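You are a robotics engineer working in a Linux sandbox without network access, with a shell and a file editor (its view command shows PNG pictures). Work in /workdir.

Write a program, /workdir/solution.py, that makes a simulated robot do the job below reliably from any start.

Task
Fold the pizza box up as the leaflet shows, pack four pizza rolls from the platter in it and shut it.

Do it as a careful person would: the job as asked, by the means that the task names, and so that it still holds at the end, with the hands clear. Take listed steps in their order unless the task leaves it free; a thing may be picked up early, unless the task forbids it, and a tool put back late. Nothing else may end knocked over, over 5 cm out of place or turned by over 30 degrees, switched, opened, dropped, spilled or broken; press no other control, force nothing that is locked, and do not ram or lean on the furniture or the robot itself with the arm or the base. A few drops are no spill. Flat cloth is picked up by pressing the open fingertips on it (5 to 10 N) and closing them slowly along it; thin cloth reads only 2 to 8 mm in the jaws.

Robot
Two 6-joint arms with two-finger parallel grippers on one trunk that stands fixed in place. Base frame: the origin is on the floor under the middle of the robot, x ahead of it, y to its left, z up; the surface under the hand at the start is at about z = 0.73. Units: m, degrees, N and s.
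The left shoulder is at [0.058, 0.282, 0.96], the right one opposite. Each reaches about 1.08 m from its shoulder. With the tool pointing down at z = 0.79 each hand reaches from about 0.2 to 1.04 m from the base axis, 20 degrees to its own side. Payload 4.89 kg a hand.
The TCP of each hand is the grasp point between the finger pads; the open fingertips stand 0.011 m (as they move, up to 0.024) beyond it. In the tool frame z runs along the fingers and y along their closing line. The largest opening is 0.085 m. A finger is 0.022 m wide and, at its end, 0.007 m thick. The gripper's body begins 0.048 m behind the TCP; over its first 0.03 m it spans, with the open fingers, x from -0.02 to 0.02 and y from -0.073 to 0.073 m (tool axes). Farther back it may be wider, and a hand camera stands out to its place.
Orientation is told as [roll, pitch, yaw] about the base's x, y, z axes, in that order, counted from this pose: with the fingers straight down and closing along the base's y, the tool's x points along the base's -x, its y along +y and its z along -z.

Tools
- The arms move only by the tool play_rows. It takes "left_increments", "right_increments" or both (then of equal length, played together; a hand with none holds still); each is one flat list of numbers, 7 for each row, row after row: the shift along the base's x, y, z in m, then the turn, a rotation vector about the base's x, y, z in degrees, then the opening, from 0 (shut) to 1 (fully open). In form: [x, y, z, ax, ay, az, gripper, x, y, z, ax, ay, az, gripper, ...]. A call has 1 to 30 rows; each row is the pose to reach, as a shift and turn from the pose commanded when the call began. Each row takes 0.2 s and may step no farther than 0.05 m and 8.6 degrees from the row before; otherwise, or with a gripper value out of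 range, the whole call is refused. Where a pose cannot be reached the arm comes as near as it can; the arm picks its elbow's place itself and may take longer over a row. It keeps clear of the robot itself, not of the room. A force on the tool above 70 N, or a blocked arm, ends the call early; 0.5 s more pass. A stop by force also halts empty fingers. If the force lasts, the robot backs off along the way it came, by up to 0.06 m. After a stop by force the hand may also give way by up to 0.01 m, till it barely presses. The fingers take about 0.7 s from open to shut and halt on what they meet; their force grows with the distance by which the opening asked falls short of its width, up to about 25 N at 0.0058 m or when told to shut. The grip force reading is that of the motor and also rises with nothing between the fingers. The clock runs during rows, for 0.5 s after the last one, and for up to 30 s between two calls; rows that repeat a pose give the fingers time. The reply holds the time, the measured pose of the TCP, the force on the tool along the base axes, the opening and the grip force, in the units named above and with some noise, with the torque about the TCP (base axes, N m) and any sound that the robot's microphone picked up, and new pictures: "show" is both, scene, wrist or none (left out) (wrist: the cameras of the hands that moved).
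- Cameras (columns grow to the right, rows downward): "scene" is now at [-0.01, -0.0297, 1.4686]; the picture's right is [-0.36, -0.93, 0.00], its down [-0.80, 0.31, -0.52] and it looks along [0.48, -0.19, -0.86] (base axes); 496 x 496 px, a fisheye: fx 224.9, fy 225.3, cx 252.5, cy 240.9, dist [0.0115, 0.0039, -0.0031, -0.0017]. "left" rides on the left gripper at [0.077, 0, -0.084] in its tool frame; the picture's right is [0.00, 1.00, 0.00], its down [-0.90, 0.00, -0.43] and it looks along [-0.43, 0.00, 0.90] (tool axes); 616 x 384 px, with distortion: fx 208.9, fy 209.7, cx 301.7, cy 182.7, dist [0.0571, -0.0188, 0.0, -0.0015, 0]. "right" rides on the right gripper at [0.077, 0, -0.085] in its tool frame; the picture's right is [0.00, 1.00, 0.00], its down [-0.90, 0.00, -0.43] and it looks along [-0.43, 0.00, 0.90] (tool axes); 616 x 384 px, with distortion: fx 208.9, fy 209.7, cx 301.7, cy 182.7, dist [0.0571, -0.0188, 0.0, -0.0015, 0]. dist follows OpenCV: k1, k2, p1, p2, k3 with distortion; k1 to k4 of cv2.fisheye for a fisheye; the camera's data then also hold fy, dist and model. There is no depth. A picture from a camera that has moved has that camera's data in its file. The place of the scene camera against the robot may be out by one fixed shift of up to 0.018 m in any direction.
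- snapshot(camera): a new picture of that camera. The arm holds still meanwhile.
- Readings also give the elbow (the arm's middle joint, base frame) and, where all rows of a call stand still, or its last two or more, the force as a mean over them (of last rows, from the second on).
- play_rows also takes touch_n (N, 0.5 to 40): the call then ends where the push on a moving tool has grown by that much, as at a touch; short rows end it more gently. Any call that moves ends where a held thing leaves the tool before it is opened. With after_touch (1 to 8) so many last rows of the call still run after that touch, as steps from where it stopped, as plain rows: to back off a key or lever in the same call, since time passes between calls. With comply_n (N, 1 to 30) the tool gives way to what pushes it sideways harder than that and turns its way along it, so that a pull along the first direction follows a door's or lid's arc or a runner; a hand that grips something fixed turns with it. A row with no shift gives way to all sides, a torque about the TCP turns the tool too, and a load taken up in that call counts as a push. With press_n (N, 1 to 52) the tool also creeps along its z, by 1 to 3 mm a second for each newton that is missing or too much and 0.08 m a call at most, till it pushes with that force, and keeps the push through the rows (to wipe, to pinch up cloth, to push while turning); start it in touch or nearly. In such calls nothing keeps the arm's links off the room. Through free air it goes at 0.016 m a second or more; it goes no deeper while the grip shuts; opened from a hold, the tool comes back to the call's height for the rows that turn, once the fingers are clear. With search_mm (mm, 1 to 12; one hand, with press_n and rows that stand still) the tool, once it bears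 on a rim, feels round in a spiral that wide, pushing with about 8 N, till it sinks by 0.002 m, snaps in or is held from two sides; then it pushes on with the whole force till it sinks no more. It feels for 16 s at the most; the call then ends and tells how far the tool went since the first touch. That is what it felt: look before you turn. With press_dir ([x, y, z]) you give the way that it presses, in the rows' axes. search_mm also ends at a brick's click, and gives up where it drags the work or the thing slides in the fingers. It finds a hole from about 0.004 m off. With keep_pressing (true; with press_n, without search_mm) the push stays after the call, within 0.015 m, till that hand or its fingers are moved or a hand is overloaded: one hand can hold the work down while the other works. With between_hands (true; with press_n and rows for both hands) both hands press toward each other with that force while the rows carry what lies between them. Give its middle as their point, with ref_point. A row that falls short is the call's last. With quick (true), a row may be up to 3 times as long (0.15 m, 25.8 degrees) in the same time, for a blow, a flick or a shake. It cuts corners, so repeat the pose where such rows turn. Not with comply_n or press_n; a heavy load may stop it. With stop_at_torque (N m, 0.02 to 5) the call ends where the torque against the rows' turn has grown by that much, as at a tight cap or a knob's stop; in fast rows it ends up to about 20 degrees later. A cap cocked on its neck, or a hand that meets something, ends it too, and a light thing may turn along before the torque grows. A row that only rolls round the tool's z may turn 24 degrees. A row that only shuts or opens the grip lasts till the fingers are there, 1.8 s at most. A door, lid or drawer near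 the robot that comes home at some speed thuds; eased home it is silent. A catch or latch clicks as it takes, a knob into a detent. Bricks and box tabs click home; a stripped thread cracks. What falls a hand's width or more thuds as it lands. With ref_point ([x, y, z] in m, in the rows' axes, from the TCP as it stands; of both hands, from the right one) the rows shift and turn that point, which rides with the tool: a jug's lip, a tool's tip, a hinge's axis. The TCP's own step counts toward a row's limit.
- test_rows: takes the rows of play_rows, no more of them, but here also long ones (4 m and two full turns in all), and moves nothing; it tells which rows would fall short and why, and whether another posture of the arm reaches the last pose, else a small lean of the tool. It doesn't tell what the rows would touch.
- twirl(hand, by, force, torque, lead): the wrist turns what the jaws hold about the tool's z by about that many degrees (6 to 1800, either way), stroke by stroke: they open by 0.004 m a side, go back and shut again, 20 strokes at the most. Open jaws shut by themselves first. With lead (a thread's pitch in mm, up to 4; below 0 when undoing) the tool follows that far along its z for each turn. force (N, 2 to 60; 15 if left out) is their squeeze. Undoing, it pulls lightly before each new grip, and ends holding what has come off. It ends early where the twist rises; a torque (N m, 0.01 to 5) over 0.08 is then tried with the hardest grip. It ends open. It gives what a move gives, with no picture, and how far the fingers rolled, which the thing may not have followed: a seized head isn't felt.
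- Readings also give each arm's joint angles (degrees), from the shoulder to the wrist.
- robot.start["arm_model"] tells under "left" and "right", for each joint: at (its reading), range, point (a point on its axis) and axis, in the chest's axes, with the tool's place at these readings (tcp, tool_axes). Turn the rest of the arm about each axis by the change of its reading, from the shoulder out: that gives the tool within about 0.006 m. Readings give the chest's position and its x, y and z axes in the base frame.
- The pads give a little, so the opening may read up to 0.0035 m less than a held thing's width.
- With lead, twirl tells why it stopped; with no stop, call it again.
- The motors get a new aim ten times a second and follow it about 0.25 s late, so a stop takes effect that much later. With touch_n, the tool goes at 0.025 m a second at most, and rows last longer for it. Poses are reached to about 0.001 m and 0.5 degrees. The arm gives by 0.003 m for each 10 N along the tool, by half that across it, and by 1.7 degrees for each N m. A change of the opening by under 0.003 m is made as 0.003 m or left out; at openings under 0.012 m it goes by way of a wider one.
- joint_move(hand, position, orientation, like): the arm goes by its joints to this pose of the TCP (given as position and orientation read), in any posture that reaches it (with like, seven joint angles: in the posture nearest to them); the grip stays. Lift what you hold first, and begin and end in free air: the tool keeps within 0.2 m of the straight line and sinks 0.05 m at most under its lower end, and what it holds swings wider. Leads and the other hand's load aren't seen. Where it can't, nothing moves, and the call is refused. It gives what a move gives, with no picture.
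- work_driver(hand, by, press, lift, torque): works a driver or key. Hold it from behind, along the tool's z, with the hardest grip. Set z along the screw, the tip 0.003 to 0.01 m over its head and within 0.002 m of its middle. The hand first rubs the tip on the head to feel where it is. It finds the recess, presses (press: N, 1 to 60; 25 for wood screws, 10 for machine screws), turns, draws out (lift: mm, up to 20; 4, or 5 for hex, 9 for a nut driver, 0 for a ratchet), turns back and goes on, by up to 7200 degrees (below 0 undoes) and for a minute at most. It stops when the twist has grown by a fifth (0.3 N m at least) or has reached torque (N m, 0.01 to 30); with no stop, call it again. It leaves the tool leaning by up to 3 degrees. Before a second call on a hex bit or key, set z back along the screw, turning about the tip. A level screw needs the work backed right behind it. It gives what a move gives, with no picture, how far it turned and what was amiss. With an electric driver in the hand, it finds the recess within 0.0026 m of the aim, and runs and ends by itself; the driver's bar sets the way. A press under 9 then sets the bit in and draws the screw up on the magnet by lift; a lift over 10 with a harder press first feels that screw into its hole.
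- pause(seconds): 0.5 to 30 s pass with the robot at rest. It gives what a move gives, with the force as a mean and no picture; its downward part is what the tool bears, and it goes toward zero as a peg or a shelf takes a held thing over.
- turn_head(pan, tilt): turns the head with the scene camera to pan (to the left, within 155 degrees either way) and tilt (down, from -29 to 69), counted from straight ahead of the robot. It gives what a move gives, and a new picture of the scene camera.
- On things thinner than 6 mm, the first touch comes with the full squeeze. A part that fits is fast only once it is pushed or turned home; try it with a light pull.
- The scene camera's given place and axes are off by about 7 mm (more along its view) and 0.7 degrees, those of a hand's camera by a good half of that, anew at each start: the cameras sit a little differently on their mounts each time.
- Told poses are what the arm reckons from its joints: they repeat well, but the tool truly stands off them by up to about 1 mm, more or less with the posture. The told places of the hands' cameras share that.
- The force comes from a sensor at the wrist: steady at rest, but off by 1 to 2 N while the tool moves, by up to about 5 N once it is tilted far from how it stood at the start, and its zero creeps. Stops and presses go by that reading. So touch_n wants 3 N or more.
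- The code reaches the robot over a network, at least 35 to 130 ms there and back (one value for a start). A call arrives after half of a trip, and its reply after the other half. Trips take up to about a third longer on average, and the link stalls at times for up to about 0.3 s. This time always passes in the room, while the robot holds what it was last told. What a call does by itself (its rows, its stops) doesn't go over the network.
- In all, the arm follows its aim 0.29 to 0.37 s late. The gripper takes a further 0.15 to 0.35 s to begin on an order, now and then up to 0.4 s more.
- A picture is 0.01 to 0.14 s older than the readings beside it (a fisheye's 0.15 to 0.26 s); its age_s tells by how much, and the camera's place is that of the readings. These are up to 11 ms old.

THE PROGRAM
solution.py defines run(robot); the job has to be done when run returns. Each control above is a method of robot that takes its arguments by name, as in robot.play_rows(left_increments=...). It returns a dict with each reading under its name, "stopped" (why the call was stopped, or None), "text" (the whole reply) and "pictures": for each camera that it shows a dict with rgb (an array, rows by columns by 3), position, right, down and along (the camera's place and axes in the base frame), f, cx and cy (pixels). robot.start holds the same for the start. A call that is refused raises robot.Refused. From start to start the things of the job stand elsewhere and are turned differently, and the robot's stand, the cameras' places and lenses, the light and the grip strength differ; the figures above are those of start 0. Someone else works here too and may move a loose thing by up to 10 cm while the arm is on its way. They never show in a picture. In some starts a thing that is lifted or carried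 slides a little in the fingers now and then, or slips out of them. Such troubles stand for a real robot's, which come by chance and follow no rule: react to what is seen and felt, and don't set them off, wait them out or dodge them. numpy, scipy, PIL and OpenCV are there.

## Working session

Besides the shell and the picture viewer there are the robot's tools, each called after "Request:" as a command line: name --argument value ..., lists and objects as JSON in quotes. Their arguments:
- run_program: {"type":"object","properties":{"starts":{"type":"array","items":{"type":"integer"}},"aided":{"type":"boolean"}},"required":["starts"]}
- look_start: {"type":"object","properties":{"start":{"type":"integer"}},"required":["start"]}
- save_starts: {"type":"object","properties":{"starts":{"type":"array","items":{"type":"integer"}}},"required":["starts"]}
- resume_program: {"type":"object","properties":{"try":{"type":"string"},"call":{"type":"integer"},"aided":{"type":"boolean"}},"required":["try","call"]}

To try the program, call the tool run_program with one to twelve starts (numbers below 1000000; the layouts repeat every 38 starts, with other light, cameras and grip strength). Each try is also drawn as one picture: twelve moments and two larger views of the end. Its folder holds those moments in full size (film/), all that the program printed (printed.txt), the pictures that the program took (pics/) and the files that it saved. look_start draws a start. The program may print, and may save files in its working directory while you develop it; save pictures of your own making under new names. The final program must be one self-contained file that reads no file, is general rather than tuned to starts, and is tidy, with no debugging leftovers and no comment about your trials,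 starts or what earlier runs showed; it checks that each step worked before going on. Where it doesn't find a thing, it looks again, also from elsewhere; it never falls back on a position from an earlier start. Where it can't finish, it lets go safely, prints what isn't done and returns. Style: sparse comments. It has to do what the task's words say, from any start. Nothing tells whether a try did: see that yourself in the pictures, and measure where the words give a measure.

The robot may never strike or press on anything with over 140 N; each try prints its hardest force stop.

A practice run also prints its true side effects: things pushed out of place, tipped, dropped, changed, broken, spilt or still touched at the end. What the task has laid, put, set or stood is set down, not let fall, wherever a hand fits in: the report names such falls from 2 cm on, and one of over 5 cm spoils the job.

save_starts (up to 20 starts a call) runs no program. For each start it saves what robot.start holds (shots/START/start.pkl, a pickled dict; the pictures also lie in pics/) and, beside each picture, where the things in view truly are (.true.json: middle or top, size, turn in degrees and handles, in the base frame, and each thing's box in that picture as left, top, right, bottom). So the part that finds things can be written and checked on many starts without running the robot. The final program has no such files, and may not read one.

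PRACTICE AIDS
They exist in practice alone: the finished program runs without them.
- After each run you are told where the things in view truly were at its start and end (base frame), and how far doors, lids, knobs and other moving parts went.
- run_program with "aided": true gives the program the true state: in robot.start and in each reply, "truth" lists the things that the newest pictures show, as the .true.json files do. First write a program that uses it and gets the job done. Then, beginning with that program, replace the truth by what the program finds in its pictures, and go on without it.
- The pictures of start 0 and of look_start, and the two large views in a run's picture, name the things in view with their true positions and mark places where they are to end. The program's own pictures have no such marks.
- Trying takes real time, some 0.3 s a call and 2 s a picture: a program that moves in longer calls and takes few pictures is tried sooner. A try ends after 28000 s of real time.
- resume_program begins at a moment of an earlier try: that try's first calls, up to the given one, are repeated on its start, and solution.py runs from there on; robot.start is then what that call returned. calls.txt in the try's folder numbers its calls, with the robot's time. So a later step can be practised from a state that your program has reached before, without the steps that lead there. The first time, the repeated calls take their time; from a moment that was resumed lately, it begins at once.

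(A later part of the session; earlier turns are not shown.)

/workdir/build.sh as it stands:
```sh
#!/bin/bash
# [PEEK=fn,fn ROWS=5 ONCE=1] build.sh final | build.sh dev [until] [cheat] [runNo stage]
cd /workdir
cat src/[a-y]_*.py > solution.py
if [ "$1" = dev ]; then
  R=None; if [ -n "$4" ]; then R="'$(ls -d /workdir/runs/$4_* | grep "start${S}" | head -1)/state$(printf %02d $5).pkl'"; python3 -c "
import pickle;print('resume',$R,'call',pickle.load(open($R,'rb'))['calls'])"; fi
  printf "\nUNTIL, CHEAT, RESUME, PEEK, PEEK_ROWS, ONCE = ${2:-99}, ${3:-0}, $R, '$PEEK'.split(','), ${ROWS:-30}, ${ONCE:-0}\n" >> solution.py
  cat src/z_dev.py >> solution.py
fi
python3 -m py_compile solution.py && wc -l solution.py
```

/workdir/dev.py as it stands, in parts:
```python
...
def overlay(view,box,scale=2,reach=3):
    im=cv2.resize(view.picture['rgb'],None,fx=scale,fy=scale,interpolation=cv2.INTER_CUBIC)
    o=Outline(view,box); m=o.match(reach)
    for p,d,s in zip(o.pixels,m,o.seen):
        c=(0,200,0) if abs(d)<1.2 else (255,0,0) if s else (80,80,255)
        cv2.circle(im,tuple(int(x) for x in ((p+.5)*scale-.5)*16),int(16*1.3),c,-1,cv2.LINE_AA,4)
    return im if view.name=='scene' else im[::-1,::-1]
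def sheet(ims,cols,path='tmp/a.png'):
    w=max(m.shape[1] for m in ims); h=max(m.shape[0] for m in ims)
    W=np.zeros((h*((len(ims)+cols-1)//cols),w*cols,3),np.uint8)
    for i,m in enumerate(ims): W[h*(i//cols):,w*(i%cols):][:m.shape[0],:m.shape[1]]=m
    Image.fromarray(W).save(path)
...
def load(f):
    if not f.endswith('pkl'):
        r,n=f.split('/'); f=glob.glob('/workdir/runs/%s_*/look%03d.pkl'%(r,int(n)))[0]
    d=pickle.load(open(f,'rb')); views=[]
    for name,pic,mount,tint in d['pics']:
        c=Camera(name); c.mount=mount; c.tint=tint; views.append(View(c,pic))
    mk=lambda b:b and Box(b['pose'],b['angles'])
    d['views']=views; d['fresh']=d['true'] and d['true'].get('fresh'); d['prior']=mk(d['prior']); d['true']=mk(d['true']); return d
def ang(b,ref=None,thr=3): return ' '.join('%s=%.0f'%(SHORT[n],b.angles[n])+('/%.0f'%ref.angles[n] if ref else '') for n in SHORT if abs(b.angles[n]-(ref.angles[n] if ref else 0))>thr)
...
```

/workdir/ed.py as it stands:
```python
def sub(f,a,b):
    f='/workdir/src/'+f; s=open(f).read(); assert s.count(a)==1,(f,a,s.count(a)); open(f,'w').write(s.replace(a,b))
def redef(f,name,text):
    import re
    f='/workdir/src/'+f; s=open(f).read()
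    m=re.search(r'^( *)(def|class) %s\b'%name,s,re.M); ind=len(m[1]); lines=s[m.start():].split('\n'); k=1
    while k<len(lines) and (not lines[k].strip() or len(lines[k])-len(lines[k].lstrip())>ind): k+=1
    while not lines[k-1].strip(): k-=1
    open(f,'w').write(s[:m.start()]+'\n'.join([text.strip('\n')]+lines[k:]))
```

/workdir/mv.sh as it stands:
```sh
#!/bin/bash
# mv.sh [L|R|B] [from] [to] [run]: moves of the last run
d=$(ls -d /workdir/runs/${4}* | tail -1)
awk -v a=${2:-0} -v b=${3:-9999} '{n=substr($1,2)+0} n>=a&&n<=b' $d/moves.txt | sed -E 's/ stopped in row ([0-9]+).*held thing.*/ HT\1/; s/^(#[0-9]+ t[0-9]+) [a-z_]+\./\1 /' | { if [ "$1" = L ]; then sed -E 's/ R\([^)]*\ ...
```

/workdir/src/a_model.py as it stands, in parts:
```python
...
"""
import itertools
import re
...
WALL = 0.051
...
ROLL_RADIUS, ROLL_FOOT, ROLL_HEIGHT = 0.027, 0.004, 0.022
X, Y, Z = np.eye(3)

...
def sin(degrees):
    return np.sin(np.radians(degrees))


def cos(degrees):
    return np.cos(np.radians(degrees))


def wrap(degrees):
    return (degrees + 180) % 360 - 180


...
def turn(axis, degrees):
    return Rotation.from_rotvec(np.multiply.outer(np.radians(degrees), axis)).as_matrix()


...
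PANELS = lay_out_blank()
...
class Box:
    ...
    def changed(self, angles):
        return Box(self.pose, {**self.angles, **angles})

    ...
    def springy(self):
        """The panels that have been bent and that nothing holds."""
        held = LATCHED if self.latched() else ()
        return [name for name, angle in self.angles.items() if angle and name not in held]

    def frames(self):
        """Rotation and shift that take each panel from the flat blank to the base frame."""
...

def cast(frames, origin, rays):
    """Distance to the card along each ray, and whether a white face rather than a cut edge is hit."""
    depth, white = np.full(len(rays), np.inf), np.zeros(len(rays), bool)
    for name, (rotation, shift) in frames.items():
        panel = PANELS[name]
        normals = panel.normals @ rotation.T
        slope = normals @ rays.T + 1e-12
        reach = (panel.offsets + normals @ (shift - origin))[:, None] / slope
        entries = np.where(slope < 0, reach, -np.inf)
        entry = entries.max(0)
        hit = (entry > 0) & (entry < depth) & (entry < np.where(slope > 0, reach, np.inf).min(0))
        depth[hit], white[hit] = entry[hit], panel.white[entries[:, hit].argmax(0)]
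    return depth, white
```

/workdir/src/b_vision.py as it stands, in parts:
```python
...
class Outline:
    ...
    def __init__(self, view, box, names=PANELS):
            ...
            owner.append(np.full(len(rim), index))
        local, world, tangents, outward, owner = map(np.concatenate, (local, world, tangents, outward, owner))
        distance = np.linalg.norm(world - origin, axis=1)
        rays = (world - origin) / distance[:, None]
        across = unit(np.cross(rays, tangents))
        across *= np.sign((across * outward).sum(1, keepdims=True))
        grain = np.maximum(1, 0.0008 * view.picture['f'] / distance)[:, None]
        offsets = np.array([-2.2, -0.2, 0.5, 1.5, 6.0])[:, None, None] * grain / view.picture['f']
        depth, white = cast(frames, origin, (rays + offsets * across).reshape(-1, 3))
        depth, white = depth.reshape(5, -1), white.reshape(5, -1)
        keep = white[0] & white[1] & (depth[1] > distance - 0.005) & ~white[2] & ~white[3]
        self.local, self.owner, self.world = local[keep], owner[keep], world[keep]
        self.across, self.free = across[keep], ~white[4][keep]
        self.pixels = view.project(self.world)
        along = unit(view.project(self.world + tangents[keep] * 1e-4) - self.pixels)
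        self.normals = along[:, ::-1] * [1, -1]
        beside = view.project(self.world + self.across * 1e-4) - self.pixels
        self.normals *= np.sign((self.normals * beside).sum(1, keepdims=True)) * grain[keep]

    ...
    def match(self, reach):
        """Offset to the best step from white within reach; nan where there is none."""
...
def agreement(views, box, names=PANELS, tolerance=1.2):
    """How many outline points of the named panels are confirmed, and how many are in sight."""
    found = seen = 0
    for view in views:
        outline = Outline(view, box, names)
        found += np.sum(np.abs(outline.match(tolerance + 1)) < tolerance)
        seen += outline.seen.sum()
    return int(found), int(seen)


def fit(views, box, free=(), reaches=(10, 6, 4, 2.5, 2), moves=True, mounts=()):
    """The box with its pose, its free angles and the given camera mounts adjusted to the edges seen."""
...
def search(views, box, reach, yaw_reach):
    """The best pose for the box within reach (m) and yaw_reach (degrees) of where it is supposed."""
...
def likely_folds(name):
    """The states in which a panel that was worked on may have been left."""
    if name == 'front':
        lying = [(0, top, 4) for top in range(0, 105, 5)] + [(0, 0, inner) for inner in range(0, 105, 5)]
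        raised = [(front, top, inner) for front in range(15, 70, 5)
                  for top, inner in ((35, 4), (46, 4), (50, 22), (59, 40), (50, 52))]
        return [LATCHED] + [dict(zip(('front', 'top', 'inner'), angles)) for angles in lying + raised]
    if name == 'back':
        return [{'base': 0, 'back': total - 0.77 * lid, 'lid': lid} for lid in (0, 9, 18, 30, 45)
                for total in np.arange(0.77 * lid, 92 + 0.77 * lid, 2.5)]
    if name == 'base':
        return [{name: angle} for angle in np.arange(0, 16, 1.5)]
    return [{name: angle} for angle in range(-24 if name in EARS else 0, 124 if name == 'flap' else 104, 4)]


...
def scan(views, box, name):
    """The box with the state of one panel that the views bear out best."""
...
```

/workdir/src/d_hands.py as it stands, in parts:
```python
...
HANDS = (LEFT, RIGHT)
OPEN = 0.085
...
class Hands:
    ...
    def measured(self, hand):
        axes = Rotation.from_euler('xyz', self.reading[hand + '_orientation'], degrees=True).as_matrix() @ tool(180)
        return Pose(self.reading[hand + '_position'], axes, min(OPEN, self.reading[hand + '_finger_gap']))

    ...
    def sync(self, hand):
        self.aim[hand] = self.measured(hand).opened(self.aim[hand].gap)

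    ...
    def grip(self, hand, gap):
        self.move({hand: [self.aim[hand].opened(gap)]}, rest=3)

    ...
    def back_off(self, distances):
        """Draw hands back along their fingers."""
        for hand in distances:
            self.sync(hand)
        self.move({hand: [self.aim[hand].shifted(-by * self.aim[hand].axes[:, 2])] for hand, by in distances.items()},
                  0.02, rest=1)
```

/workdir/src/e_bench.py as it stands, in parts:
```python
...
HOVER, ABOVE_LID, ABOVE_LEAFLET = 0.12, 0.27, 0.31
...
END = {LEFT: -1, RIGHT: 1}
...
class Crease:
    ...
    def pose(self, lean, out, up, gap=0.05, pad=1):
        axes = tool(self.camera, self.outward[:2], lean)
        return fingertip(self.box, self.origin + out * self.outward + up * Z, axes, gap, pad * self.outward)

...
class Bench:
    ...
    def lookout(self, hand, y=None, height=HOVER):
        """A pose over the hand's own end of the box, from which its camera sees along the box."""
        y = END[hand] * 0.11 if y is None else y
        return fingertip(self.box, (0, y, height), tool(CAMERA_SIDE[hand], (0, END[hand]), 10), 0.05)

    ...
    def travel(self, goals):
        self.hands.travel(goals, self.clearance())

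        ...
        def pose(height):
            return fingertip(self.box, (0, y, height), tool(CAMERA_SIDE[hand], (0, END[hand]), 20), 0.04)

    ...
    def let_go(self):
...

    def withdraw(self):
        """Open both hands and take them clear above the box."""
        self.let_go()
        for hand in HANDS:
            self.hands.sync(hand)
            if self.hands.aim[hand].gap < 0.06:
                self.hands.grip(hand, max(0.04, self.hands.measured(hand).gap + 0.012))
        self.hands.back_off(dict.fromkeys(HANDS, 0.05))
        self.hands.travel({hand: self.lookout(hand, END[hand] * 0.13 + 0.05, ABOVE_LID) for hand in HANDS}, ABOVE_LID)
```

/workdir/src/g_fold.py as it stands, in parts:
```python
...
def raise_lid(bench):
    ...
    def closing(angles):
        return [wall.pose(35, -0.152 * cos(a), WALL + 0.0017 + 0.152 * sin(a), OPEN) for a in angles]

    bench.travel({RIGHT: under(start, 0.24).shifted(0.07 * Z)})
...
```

View /workdir/runs/043_start0/film.png

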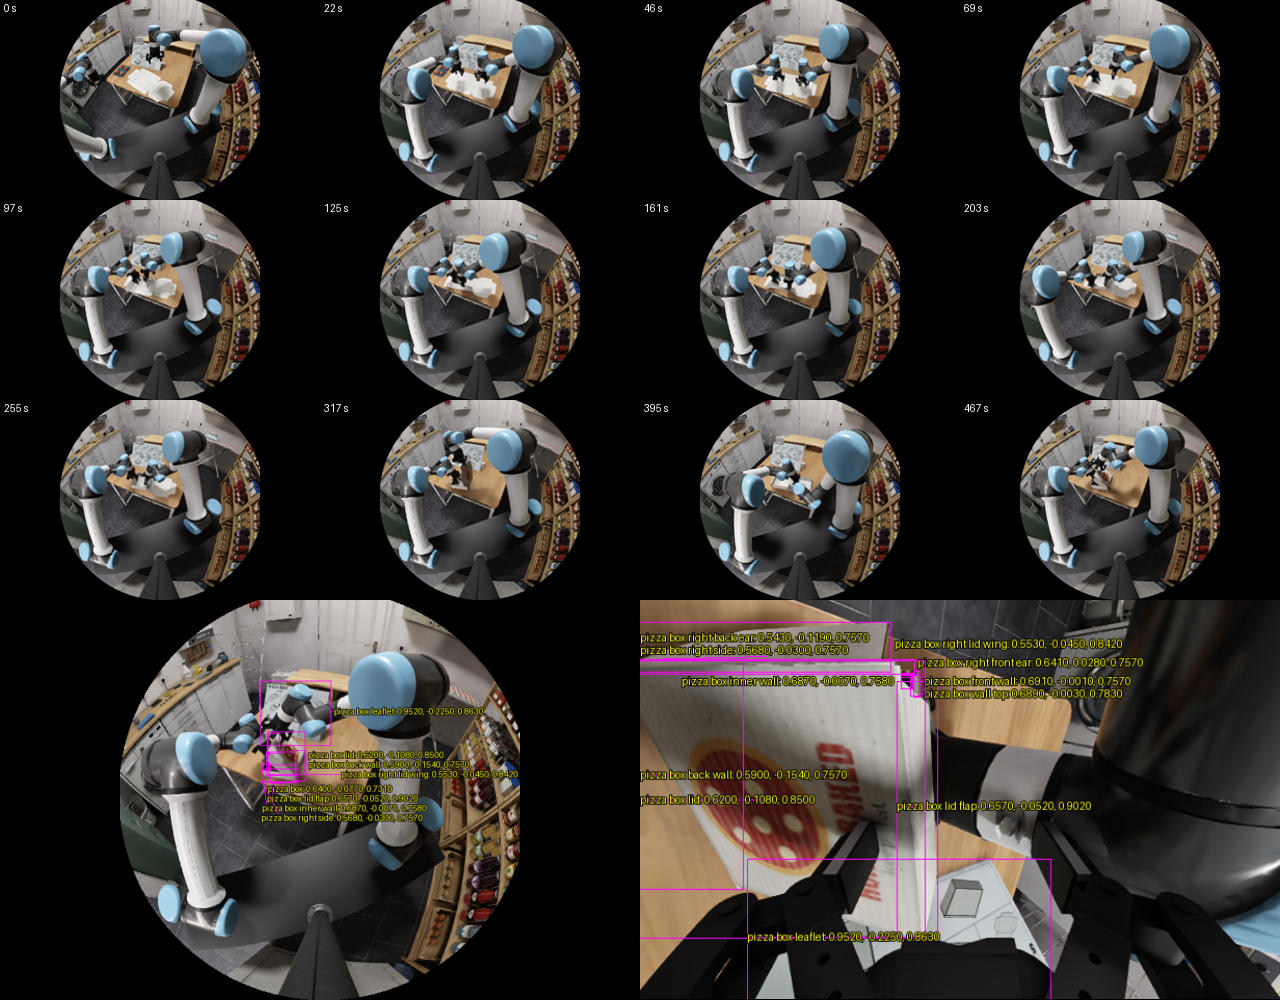

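```bash
cd /workdir && python3 - <<'E'
from ed import *
sub('g_fold.py','''        return [wall.pose(35, -0.152 * cos(a), WALL + 0.0017 + 0.152 * sin(a), OPEN) for a in angles]
''','''        return [wall.pose(np.interp(a, [60, 85], [58, 35]), -0.152 * cos(a), WALL + 0.0017 + 0.152 * sin(a),
                          np.interp(a, [55, 70], [0.04, OPEN])) for a in angles]
''')
redef('e_bench.py','withdraw','''
    def withdraw(self):
        """Open both hands and take them clear above the box, the one that holds it last."""
        hands = self.hands
        for hand in sorted(HANDS, key=lambda hand: bool(self.holder) and hand == self.holder[0]):
            with contextlib.suppress(Setback):
                if self.holder and hand == self.holder[0]:
                    self.let_go()
                hands.sync(hand)
                if hands.aim[hand].gap < 0.06:
                    hands.grip(hand, min(OPEN, max(0.04, hands.measured(hand).gap + 0.012)))
                hands.back_off({hand: 0.06})
        with contextlib.suppress(Setback):
            hands.travel({hand: self.lookout(hand, END[hand] * 0.13 + 0.05, ABOVE_LID) for hand in HANDS}, ABOVE_LID)
''')
sub('a_model.py','import itertools','import contextlib\nimport itertools')
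E
PEEK=tuck_wings,shut_lid ROWS=12 ./build.sh dev 99 1 042 13
```

```text
resume /workdir/runs/042_start0/state13.pkl call 230
1669 solution.py
```

Request:
resume_program --try "042_start0" --call 230 --aided true

```text
start 0: the program ran to its end; ended at 653 s after 114 calls; force stops 0; side effects: none; picture: runs/044_start0/film.png
truly, at the start (base frame, m): pizza box middle [0.675, -0.1, 0.731], turned 122.0 degrees; pizza roll middle [0.95, 0.065, 0.745], turned -105.0 degrees; pizza box inside top [0.674, -0.101, 0.733], turned 122.0 degrees; pizza roll middle [0.885, 0.13, 0.745], turned 115.0 degrees; pizza roll middle [0.945, 0.189, 0.745], turned 45.0 degrees; pizza roll middle [1.01, 0.124, 0.745], turned -175.0 degrees; pizza box back wall middle [0.575, -0.162, 0.731], turned to -0.0 degrees (shut 90.0, open 0.0); pizza box left back ear middle [0.634, -0.257, 0.731], turned to 0.0 degrees (shut 90.0, open 0.0); pizza box lid middle [0.48, -0.22, 0.731], turned to 0.0 degrees (shut 90.0, open 0.0); pizza box left lid wing middle [0.53, -0.309, 0.731], turned to 0.0 degrees (shut 90.0, open 0.0); pizza box left side middle [0.734, -0.196, 0.731], turned to 0.0 degrees (shut 90.0, open 0.0); pizza box right back ear middle [0.517, -0.066, 0.731], turned to 0.0 degrees (shut 90.0, open 0.0); pizza box right lid wing middle [0.424, -0.135, 0.731], turned to 0.0 degrees (shut 90.0, open 0.0); pizza box lid flap middle [0.388, -0.277, 0.731], turned to 0.0 degrees (shut 90.0, open 0.0); pizza box right side middle [0.616, -0.005, 0.731], turned to 0.0 degrees (shut 90.0, open 0.0); pizza box right front ear middle [0.717, 0.057, 0.731], turned to -0.0 degrees (shut 90.0, open 0.0)
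truly, at the end (base frame, m): pizza box wall top middle [0.693, 0.002, 0.783], turned to 81.3 degrees (shut 90.0, open 0.0); pizza box front wall middle [0.694, 0.004, 0.757], turned to 89.5 degrees (shut 90.0, open 0.0); pizza box back wall middle [0.593, -0.148, 0.757], turned to 90.5 degrees (shut 90.0, open 0.0); pizza box inner wall middle [0.691, -0.001, 0.758], turned to 97.8 degrees (shut 90.0, open 0.0); pizza box lid flap middle [0.686, -0.008, 0.76], turned to 102.5 degrees (shut 90.0, open 0.0); pizza box lid middle [0.641, -0.076, 0.781], turned to 90.3 degrees (shut 90.0, open 0.0); pizza box left side middle [0.716, -0.12, 0.757], turned to 89.5 degrees (shut 90.0, open 0.0); pizza box right side middle [0.571, -0.024, 0.757], turned to 89.6 degrees (shut 90.0, open 0.0); platter middle [0.948, 0.127, 0.735], turned -135.0 degrees; pizza box leaflet middle [0.952, -0.225, 0.863], turned -134.0 degrees
truly, parts that move: pizza box back wall turns from 90 (shut) to 0 (open) degrees: -0 at the start, -0 to 90.5 on the way, 90.5 at the end; pizza box left back ear turns from 90 (shut) to 0 (open) degrees: 0 at the start, 0 to 90 on the way, 89.7 at the end; pizza box lid turns from 90 (shut) to 0 (open) degrees: 0 at the start, -1 to 90.3 on the way, 90.3 at the end; pizza box left lid wing turns from 90 (shut) to 0 (open) degrees: 0 at the start, 0 to 109.9 on the way, 87.9 at the end; pizza box left side turns from 90 (shut) to 0 (open) degrees: 0 at the start, 0 to 89.8 on the way, 89.5 at the end; pizza box right back ear turns from 90 (shut) to 0 (open) degrees: 0 at the start, 0 to 90 on the way, 89.8 at the end; pizza box right lid wing turns from 90 (shut) to 0 (open) degrees: 0 at the start, 0 to 104.6 on the way, 87.9 at the end; pizza box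 lid flap turns from 90 (shut) to 0 (open) degrees: 0 at the start, 0 to 108.3 on the way, 102.5 at the end
[13] #230 t440 raise the lid [  0.639  -0.077 146.551]
  #234 t445 hold 183/208 err 0.6 1.4 -0.0 0.2s
  #238 t450 hold 122/141 err 1.8 0.1 0.2 0.2s
  #247 t476 raise_lid 86/101 err 2.0 0.3 -0.3 BW=43/42 FL=103/95 1.7s
[14] #248 t479 pack the rolls [  0.639  -0.077 146.329]
  #251 t482 free_spots 145/180 err 0.4 0.0 -0.0 FL=103/95 0.2s
  #251 t482 free_spots
  #253 t486 look_for_rolls (-91 -308)e0 (-197 -371)e1 (-105 -387)e4 (-179 -289)e1
  #255 t487 take_roll (-89 -307)e2 (-179 -289)e1 (-197 -371)e1 (-104 -389)e4
  #257 t489 take_roll (-89 -307)e2 (-197 -371)e1 (-179 -289)e1 (-104 -389)e4
   #263 pack_rolls.put_roll stopped in row 3 (left hand): the force on the tool changed by as much as was asked; the c
  #268 t509 free_spots 145/181 err 0.8 -0.1 -0.0 FL=103/95 0.2s
  #268 t509 free_spots (-30 38)e2
  #270 t513 take_roll (-199 -372)e1 (-105 -389)e4 (-183 -292)e3
  #272 t514 take_roll (-199 -372)e1 (-105 -389)e4 (-183 -292)e3
  #283 t533 free_spots 149/184 err 0.8 -0.1 -0.1 0.2s
  #283 t533 free_spots (32 38)e2 (-30 38)e2
  #285 t538 take_roll (-179 -289)e1 (-196 -373)e2
  #287 t540 take_roll (-179 -289)e1 (-195 -372)e4
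  #298 t557 free_spots 149/184 err 0.8 -0.3 -0.1 0.1s
  #298 t557 free_spots (32 38)e2 (-33 -29)e1 (-30 38)e2
  #300 t561 take_roll (-198 -371)e1
  #311 t580 free_spots 142/173 err 0.7 -0.2 -0.1 0.2s
  #311 t580 free_spots (35 -27)e1 (32 38)e1 (-33 -29)e1 (-30 38)e2
[15] #311 t580 tuck the wings in [  0.64   -0.077 146.573]
  #313 t580 tuck_wings 143/173 err 0.7 -0.2 -0.1 LID=14/18 0.2s
  #328 t614 tuck_wings LOST BW=90/90 LBE=85/90 LW=88/88 RW=88/88 BAD 4.1s
[16] #328 t614 shut the lid [  0.644  -0.072 146.218]
  #344 t652 shut_lid 97/166 err 2.0 0.6 0.4 BW=89/90 FL=96/102 3.3s
ALL DONE #344 t652
```

View /workdir/runs/044_start0/film.png

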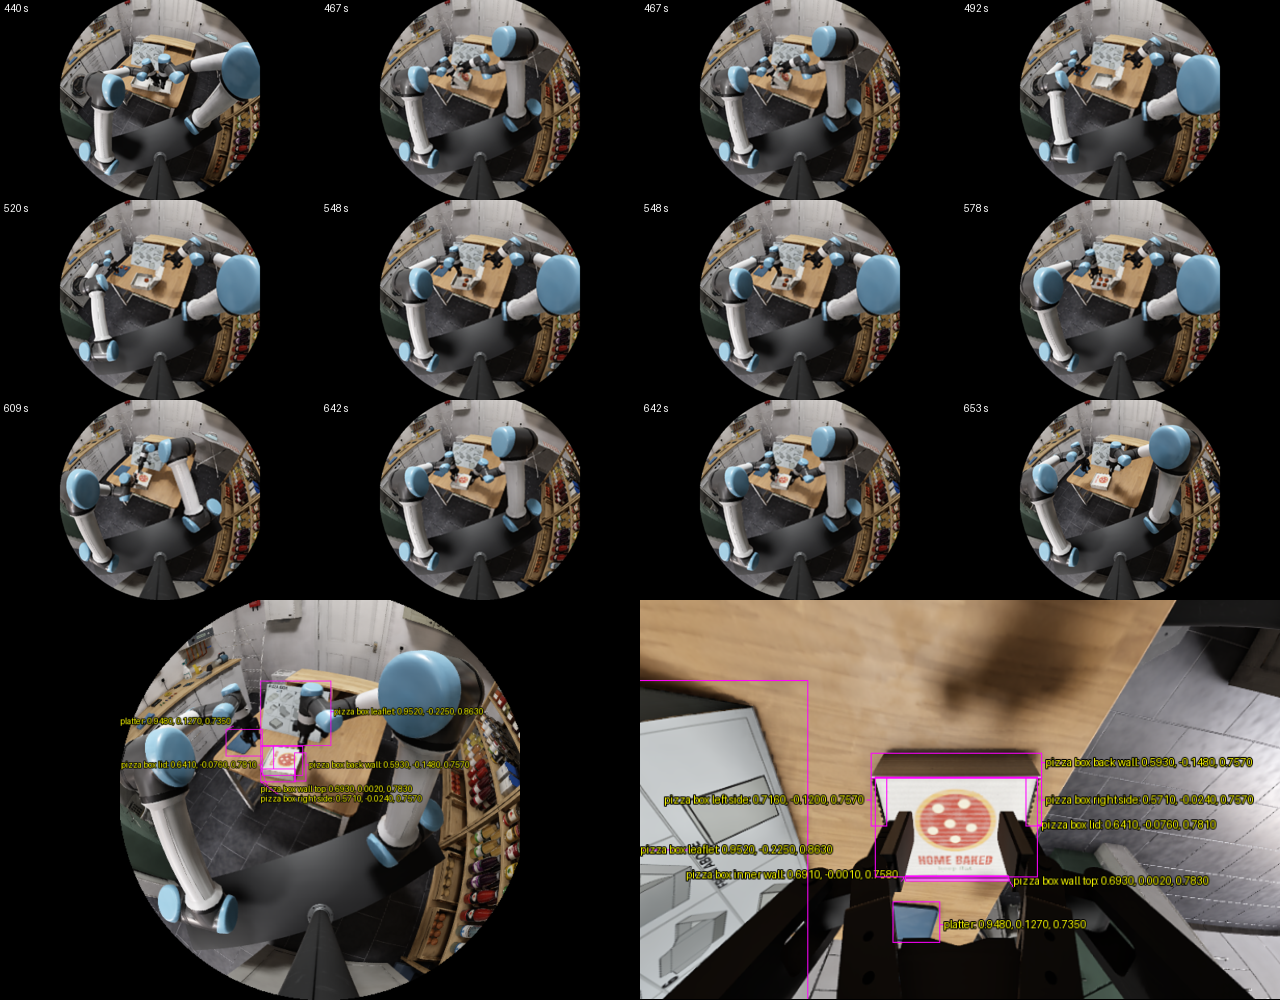

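```bash
cd /workdir; ./mv.sh B 311 344 044 | cut -c1-260; ./mv.sh L 250 268 044 | cut -c1-200
```

```text
#314 t583 travel L(0.3 -131.6 65.9) F(-0.7 -0.9 0.0) g70.4 R(0.2 256.5 274.4) F(-0.1 -0.9 -1.4) g85.2
#315 t585 block L(-0.0 -103.7 15.4) F(-0.5 -1.1 -0.5) g70.4 R(0.2 256.5 274.4) F(-0.2 -1.2 -1.4) g85.2 box(-1 0 0) BW=42 LBE=86 RBE=87 LFE=90 RFE=90 LID=18 LW=65 RW=63 LS=90 RS=90 FL=95 IW=98 WT=81 FW=90
#316 t590 travel L(-0.4 -103.7 15.3) F(-0.7 -1.1 0.2) g70.4 R(-90.2 278.5 192.9) F(0.1 -2.3 -1.5) g50.4
#317 t593 tuck_wings L(-0.4 -103.7 15.2) F(-0.4 -1.2 0.0) g70.4 R(-87.5 105.8 184.7) F(0.2 -2.7 -0.8) g50.4 box(-1 0 0) BW=67 LBE=88 RBE=88 LID=24
#318 t595 tuck_wings L(-0.4 -103.6 15.3) F(-0.4 -1.1 -0.1) g70.4 R(-85.5 7.7 158.2) F(0.4 -2.7 0.6) g50.4 box(-1 0 0) BW=90 LBE=90 RBE=90 LID=34
#319 t596 tuck_wings L(-0.3 -126.4 105.4) F(-0.9 -0.7 -0.3) g70.4 R(-85.4 8.0 158.4) F(0.1 -2.6 0.3) g50.4 box(-1 0 0)
#320 t600 tuck_wings L(125.6 22.5 188.8) F(-0.1 1.1 0.6) g50.4 R(-85.5 8.2 158.3) F(0.5 -2.9 0.4) g50.4 box(-1 0 0)
#321 t601 tuck_wings L(85.2 18.0 163.9) F(-0.0 1.3 0.4) g50.4 R(-85.5 8.2 158.4) F(0.6 -2.5 0.5) g50.4 box(-1 0 0)
#322 t604 tuck_wings L(55.8 7.6 157.2) F(6.3 1.0 1.7) g50.4 R(-57.2 8.4 158.2) F(-6.9 -3.0 -0.5) g51.6 box(-2 -1 -0) LW=109 RW=104
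#323 t607 tuck_wings L(55.5 -29.6 115.5) F(6.1 0.4 1.4) g49.2 R(-57.1 -28.8 116.8) F(-6.4 -1.7 0.4) g51.6 box(-2 -5 -0) LID=58 LW=110
#324 t609 tuck_wings L(55.2 -41.2 87.9) F(6.5 -0.1 1.0) g49.6 R(-57.5 -40.7 89.4) F(-5.8 -2.1 1.2) g51.6 box(-2 -7 -1) LID=71
#325 t612 tuck_wings L(93.0 -20.3 144.1) F(0.4 0.3 0.1) g51.2 R(-93.6 -20.4 144.8) F(0.2 -2.8 0.3) g50.4 box(-1 -6 -0) LW=88 RW=88
#326 t614 travel L(-0.5 -119.4 170.0) F(-0.5 -0.3 -0.2) g51.2 R(0.1 120.4 170.3) F(-0.6 -0.6 -0.6) g50.4
#329 t620 travel L(0.8 -113.6 169.9) F(-0.2 -0.5 -0.2) g51.2 R(0.3 131.8 85.1) F(-0.4 -0.4 -1.1) g70.4
#330 t623 block L(0.8 -113.4 169.9) F(-0.4 -0.5 -0.2) g51.2 R(-0.2 103.3 35.7) F(-0.4 -0.4 -1.1) g70.4 box(0 0 0)
#331 t626 travel L(0.0 -63.5 144.1) F(-0.6 -0.6 -0.2) g40.4 R(-0.2 103.3 35.8) F(-0.4 -0.5 -1.2) g70.4
#332 t629 shut_lid L(-0.2 -53.2 95.6) F(0.2 -1.7 0.1) g40.4 R(-0.2 103.5 35.8) F(-0.3 0.3 -1.1) g70.4 box(0 0 -0) FL=108
#333 t630 shut_lid L(-0.2 -53.1 95.6) F(-0.1 -1.4 0.0) g40.4 R(-0.2 103.5 35.8) F(-0.4 0.3 -1.4) g70.4 box(0 0 -0)
#334 t633 shut_lid L(0.9 -58.1 69.1) F(-0.4 -0.3 1.1) g40.4 R(-0.3 103.4 35.8) F(-0.3 0.1 -0.5) g70.4 box(1 1 0) LID=79
#335 t635 shut_lid L(0.5 -70.5 118.7) F(-0.9 -1.1 -0.4) g40.4 R(-0.2 103.3 35.8) F(-0.3 -0.2 -1.1) g70.4 box(1 1 0) FL=103
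#336 t639 travel L(0.6 -59.7 100.0) F(-0.1 -0.2 0.1) g70.4 R(-0.2 103.4 35.9) F(-0.3 -0.6 -1.2) g70.4
#337 t640 shut_lid L(-0.8 -60.1 84.7) F(-0.4 -0.3 0.4) g70.4 R(-0.2 103.3 35.8) F(-0.4 -0.9 -1.1) g70.4 box(0 0 0)
#338 t642 shut_lid L(-0.7 -60.4 52.8) F(-0.2 -0.8 1.7) g70.4 R(-0.2 103.3 35.8) F(-0.4 -0.8 -1.1) g70.4 box(0 0 0) LID=90
#339 t646 wait L(-0.7 -60.4 52.4) F(-0.3 -0.6 0.9) g70.4 R(-0.2 103.3 35.8) F(-0.5 -0.7 -1.1) g70.4
#340 t650 shut_lid L(-0.3 -60.5 99.5) F(-0.5 -0.2 -0.6) g70.4 R(0.1 126.5 114.4) F(-0.4 -0.5 -1.1) g70.4 box(0 0 0)
#341 t651 shut_lid L(-0.4 -60.5 99.5) F(-0.5 -0.5 -0.8) g70.4 R(-0.2 126.2 125.8) F(-0.4 -0.7 -1.2) g70.4 box(0 0 0)
#342 t652 travel L(-0.6 -120.3 150.1) F(-0.6 -0.5 -0.2) g50.4 R(-0.5 119.4 149.9) F(-0.4 -0.1 -0.4) g50.4
#252 t486 travel L(-120.2 -340.2 173.4) F(-0.5 -0.1 -0.3) g85.2
#254 t487 travel L(-90.5 -307.8 94.0) F(-0.2 -0.1 -0.4) g72.4
#256 t489 travel L(-88.7 -306.6 94.6) F(-0.5 -0.6 -0.6) g72.4
#258 t491 take_roll L(-88.9 -306.6 40.9) F(-0.2 -0.4 0.2) g72.4
#259 t492 take_roll L(-89.0 -306.8 19.0) F(-0.5 -0.6 -0.3) g72.4
#260 t495 grip L(-89.0 -306.8 14.1) F(0.1 -0.4 2.3) g47.2
#261 t500 put_roll L(-33.6 36.2 81.5) F(-0.3 -0.4 -0.8) g47.2
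#262 t502 put_roll L(-32.7 36.4 27.2) F(-0.4 -0.3 -0.6) g47.2
#263 t503 put_roll L(-33.3 36.0 13.1) F(-0.3 -0.4 0.1) g47.2 stopped in row 3 (left hand): the force on the tool changed by as much as was asked; the c
#264 t505 grip L(-33.2 36.0 15.9) F(-0.2 -0.5 -0.1) g60.8
#265 t507 back_off L(-33.2 36.1 85.8) F(-0.5 -0.2 -0.6) g60.8
#266 t509 travel L(0.3 18.2 150.1) F(-0.8 -0.4 -0.4) g85.2
```

```bash
cd /workdir && python3 - <<'E'
from dev import *
ims=[]
for n in (328,344):
    d=load('044/%d'%n); t=d['true']; p=d['prior']
    t=t.changed({k:p.angles[k] for k in PANELS if k not in d['fresh']+['base']})
    print(ang(t), d['names'], agreement(d['views'],t,tolerance=2))
    ims+=[overlay(v,t,2)[100:700,250:1000] for v in d['views']]
sheet(ims,2)
E
```

```text
BW=90 LBE=90 RBE=86 LFE=90 RFE=90 LID=71 LW=88 RW=88 LS=90 RS=90 FL=95 IW=98 WT=81 FW=90 ['back', ('wing', -1), ('wing', 1)] (94, 160)
BW=90 LBE=90 RBE=86 LFE=90 RFE=90 LID=90 LW=88 RW=88 LS=90 RS=90 FL=102 IW=98 WT=81 FW=90 ['back'] (103, 168)
```

View /workdir/tmp/a.png

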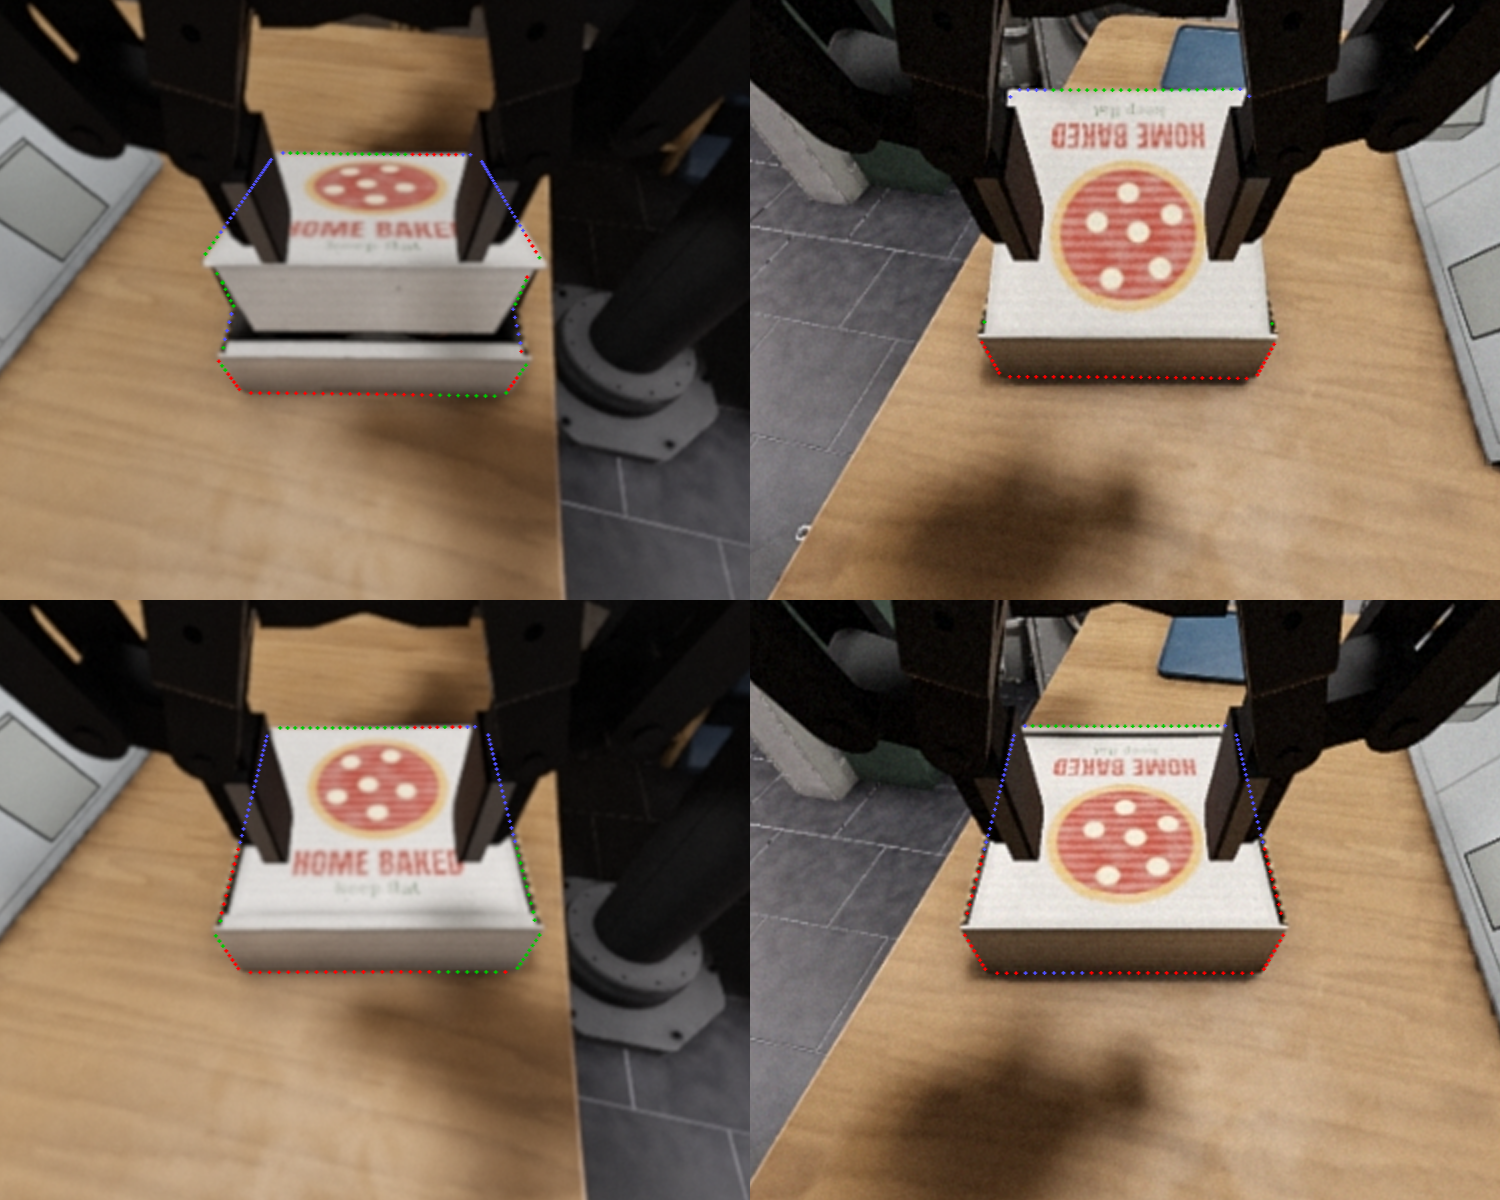

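```bash
cd /workdir && python3 - <<'E'
from dev import *
d=load('044/328'); t=d['true']; p=d['prior']; views=d['views']
t=t.changed({k:p.angles[k] for k in PANELS if k not in d['fresh']+['base']})
def rep(tag,g):
    e=turn(Z,t.pose[2]).T@[*(g.pose-t.pose)[:2],0]*1000
    print(tag,e[:2].round(1),round(wrap(g.pose[2]-t.pose[2]),1),ang(g,t,2),agreement(views,g,tolerance=2))
for reach in (0,.12):
    g=search(views,p,reach,32) if reach else p; rep('start',g)
    g=fit(views,g,reaches=np.array([6,2])+2); rep('fit',g)
    for n in PANELS:
        if n in d['names']: g=scan(views,g,n); rep(str(n),g)
    g=fit(views,g,g.springy(),reaches=np.array([4,2,.5,0])+2); rep('end',g)
E
```

```text
start [0.5 6.2] 0.3 LBE=85/90 LID=68/71 (26, 163)
fit [2.6 1.6] 1.1 LBE=85/90 LID=68/71 (61, 163)
back [2.6 1.6] 1.1 BW=65/90 LBE=85/90 LID=45/71 (29, 66)
('wing', -1) [2.6 1.6] 1.1 BW=65/90 LBE=85/90 LID=45/71 (29, 66)
('wing', 1) [2.6 1.6] 1.1 BW=65/90 LBE=85/90 LID=45/71 (29, 66)
end [4.9 2.9] -1.5 BW=65/90 LBE=85/90 LID=45/71 (33, 95)
start [ 0.  -3.8] 0.3 LBE=85/90 LID=68/71 (35, 162)
fit [2.5 1.4] 1.0 LBE=85/90 LID=68/71 (61, 163)
back [2.5 1.4] 1.0 BW=65/90 LBE=85/90 LID=45/71 (29, 66)
('wing', -1) [2.5 1.4] 1.0 BW=65/90 LBE=85/90 LID=45/71 (29, 66)
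('wing', 1) [2.5 1.4] 1.0 BW=65/90 LBE=85/90 LID=45/71 (29, 66)
end [5.  2.9] -1.5 BW=65/90 LBE=85/90 LID=45/71 (32, 95)
```

```bash
cd /workdir && python3 ev.py 042 044 039 > tmp/before.txt 2>&1; python3 - <<'E'
from ed import *
redef('a_model.py','cast','''
def cast(frames, origin, rays):
    """Distance to the card along each ray, and how it looks there: a white face is LIT or in the SHADE."""
    depth, light = np.full(len(rays), np.inf), np.zeros(len(rays), int)
    for name, (rotation, shift) in frames.items():
        panel = PANELS[name]
        normals = panel.normals @ rotation.T
        slope = normals @ rays.T + 1e-12
        reach = (panel.offsets + normals @ (shift - origin))[:, None] / slope
        entries = np.where(slope < 0, reach, -np.inf)
        entry = entries.max(0)
        hit = (entry > 0) & (entry < depth) & (entry < np.where(slope > 0, reach, np.inf).min(0))
        looks = panel.white * np.where(normals[:, 2] > 0.45, LIT, SHADE)
        depth[hit], light[hit] = entry[hit], looks[entries[:, hit].argmax(0)]
    return depth, light
''')
sub('a_model.py','X, Y, Z = np.eye(3)','SHADE, LIT = 1, 2\nX, Y, Z = np.eye(3)')
sub('b_vision.py','''        depth, white = cast(frames, origin, (rays + offsets * across).reshape(-1, 3))
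        depth, white = depth.reshape(5, -1), white.reshape(5, -1)
        keep = white[0] & white[1] & (depth[1] > distance - 0.005) & ~white[2] & ~white[3]
        self.local, self.owner, self.world = local[keep], owner[keep], world[keep]
        self.across, self.free = across[keep], ~white[4][keep]
''','''        depth, light = (a.reshape(5, -1) for a in cast(frames, origin, (rays + offsets * across).reshape(-1, 3)))
        inside, outside = light[:2].min(0), light[2:4].max(0)
        keep = (inside > outside) & (depth[1] > distance - 0.005) & ((outside == 0) | (depth[3] > distance + 0.004))
        self.local, self.owner, self.world = local[keep], owner[keep], world[keep]
        self.across, self.free = across[keep], (outside + light[4])[keep] == 0
        self.certainty = np.where(inside - outside == LIT, 1.0, 0.35)[keep]
''')
sub('b_vision.py','''        found += np.sum(np.abs(outline.match(tolerance + 1)) < tolerance)
        seen += outline.seen.sum()
''','''        confirmed = np.abs(outline.match(tolerance + 1)) < tolerance
        found += confirmed.sum()
        seen += np.maximum(confirmed, outline.seen * outline.certainty).sum()
''')
sub('b_vision.py','''        return [{'base': 0, 'back': total - 0.77 * lid, 'lid': lid} for lid in (0, 9, 18, 30, 45)
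                for total in np.arange(0.77 * lid, 92 + 0.77 * lid, 2.5)]
''','''        ajar = [(back, lid) for lid in (0, 9, 18, 30, 45) for back in np.arange(0, 92, 2.5)]
        return [{'base': 0, 'back': back, 'lid': lid} for back, lid in ajar + [(90, a) for a in range(51, 91, 3)]]
''')
E
python3 ev.py 042 044 039 > tmp/after.txt 2>&1; paste -d'\n' tmp/before.txt tmp/after.txt | awk 'NR%2==1{a=$0;next}{n=split(a,x," err "); print substr($0,1,130) "   || " substr(x[2],1,60)}' | grep -v slide_to
```

```text
042/004 survey [] err 4.3 0.8 -0.0  527/534  0.1s   || 4.3 0.8 -0.0  527/534  0.1s
042/056 hold [] err 0.5 0.8 0.1  301/302  0.1s   || 0.5 0.8 0.1  301/302  0.1s
042/060 hold [] err 0.8 0.5 0.3  184/190  0.1s   || 0.8 0.5 0.3  184/190  0.1s
042/071 fold ['LFE', 'LS', 'LBE'] err 0.4 0.5 0.2  164/169  0.5s   || 0.4 0.5 0.2  137/161  0.6s
042/082 fold ['RBE', 'RS', 'RFE'] err -0.4 -1.2 0.1  127/129 RBE=3/-11 RS=82/86 0.5s   || -0.4 -1.2 0.1  127/135 RBE=3/-11 RS=82/86 0.8s
042/090 fold_ear ['LBE'] err 0.2 0.5 0.0  123/138  0.2s   || 0.2 0.5 0.0  123/168  0.9s
042/098 fold_ear ['RBE'] err 0.5 0.6 -0.1  129/136  0.2s   || 0.5 0.6 -0.1  129/150  0.4s
042/102 hold [] err 0.3 0.9 0.1  211/218  0.1s   || 0.3 0.9 0.1  211/229  0.2s
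042/106 hold [] err 0.4 0.8 0.1  180/190  0.1s   || 0.4 0.8 0.1  180/203  0.2s
042/114 fold_ear ['LFE'] err -0.0 1.4 -0.0  166/180  0.4s   || -0.0 1.4 -0.0  166/204  0.4s
042/122 fold_ear ['RFE'] err 0.5 0.7 0.1  182/194  0.3s   || 0.5 0.7 0.1  182/214  0.4s
042/137 raise_front ['FW'] err 0.8 -0.1 0.3  145/159  0.5s   || 0.8 -0.1 0.3  145/183  1.7s
042/151 roll_over ['FW'] err 0.9 -0.3 0.5  85/88  0.6s   || 0.9 -0.3 0.5  85/96  0.7s
042/156 hold [] err 0.8 0.9 0.1  213/218  0.1s   || 0.8 0.9 0.1  213/230  0.1s
042/160 hold [] err 1.2 0.9 0.2  136/145  0.1s   || 1.4 0.9 0.2  136/150  0.1s
042/176 hold ['FL'] err 2.3 -0.1 0.3  109/119 FL=89/84 0.2s   || 2.2 -0.1 0.3  109/123 FL=76/84 0.2s
042/180 hold ['FL', 'TILT'] err 0.6 -1.0 -0.0  32/60 LID=0/7 FL=76/83 0.6s   || 0.6 -1.0 -0.0  32/61 LID=0/7 FL=76/83 0.8s
042/183 raise_back ['FL', 'TILT'] err 1.6 0.6 0.3  137/141  0.3s   || 1.6 0.6 0.3  137/141  0.4s
042/189 fold ['FL'] err 1.3 0.9 0.2  109/119 FL=92/103 0.2s   || 1.3 0.9 0.2  109/119 FL=92/103 0.2s
042/200 fold ['LW'] err 0.8 0.9 -0.0  105/114  0.2s   || 0.8 0.9 -0.0  105/131  0.2s
042/215 hold [] err 0.9 1.7 0.0  132/133  0.1s   || 0.9 1.7 0.0  132/133  0.1s
042/219 hold ['TILT'] err 1.9 0.3 0.2  80/97  0.2s   || 1.9 0.3 0.2  80/129  0.7s
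042/230 fold ['RW', 'TILT'] err 1.0 0.1 0.0  92/111  0.2s   || 1.0 0.1 0.0  92/149  1.0s
042/234 hold [] err 0.6 1.5 0.0  180/188  0.1s   || 0.6 1.5 0.0  180/205  0.2s
042/245 hold [] err 0.3 1.4 0.0  181/189  0.1s   || 0.3 1.4 0.0  181/205  0.2s
042/256 hold [] err 0.5 1.3 0.1  188/196  0.1s   || 0.5 1.3 0.1  188/211  0.2s
044/234 hold [] err 0.6 1.4 -0.0  183/191  0.1s   || 0.6 1.4 -0.0  183/208  0.2s
044/238 hold [] err 1.8 0.1 0.2  130/137  0.1s   || 1.8 0.1 0.2  122/141  0.2s
044/247 raise_lid ['BW'] err 1.3 -0.5 0.3  93/104 FL=104/95 1.1s   || 2.0 0.3 -0.3  86/101 FL=103/95 1.6s
044/251 free_spots [] err 0.4 0.0 0.0  148/163 FL=103/95 0.1s   || 0.4 0.0 -0.0  145/180 FL=103/95 0.2s
044/268 free_spots [] err 0.8 -0.1 -0.0  156/169  0.1s   || 0.8 -0.1 -0.0  145/181 FL=103/95 0.2s
044/283 free_spots [] err 0.8 -0.1 0.0  161/177 FL=102/95 0.1s   || 0.8 -0.1 -0.1  149/184  0.2s
044/298 free_spots [] err 0.8 -0.2 -0.0  156/170  0.1s   || 0.8 -0.3 -0.1  149/184  0.2s
044/311 free_spots [] err 0.7 -0.2 -0.0  149/162  0.1s   || 0.7 -0.2 -0.1  142/173  0.2s
044/313 tuck_wings [] err 0.7 -0.2 -0.1  150/162 LID=14/18 0.1s   || 0.7 -0.2 -0.1  143/173 LID=14/18 0.2s
044/328 tuck_wings ['RW', 'BW', 'LW'] err 0.7 0.1 0.6  93/115 LBE=85/90 1.3s   || 
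044/344 shut_lid ['BW'] err 1.4 2.1 -0.3  95/114 FL=96/102 1.1s   || 2.0 0.6 0.4  97/166 FL=96/102 3.0s
039/111 raise_front ['FW'] err -0.9 1.5 0.0  120/152 IW=22/4 FW=57/47 1.1s   || -0.6 1.2 0.1  105/157 WT=42/46 1.7s
039/127 roll_over ['FW'] err -0.7 0.9 0.1  161/171  0.5s   || -0.7 -1.3 0.2  187/252 IW=4/41 WT=46/59 1.5s
```

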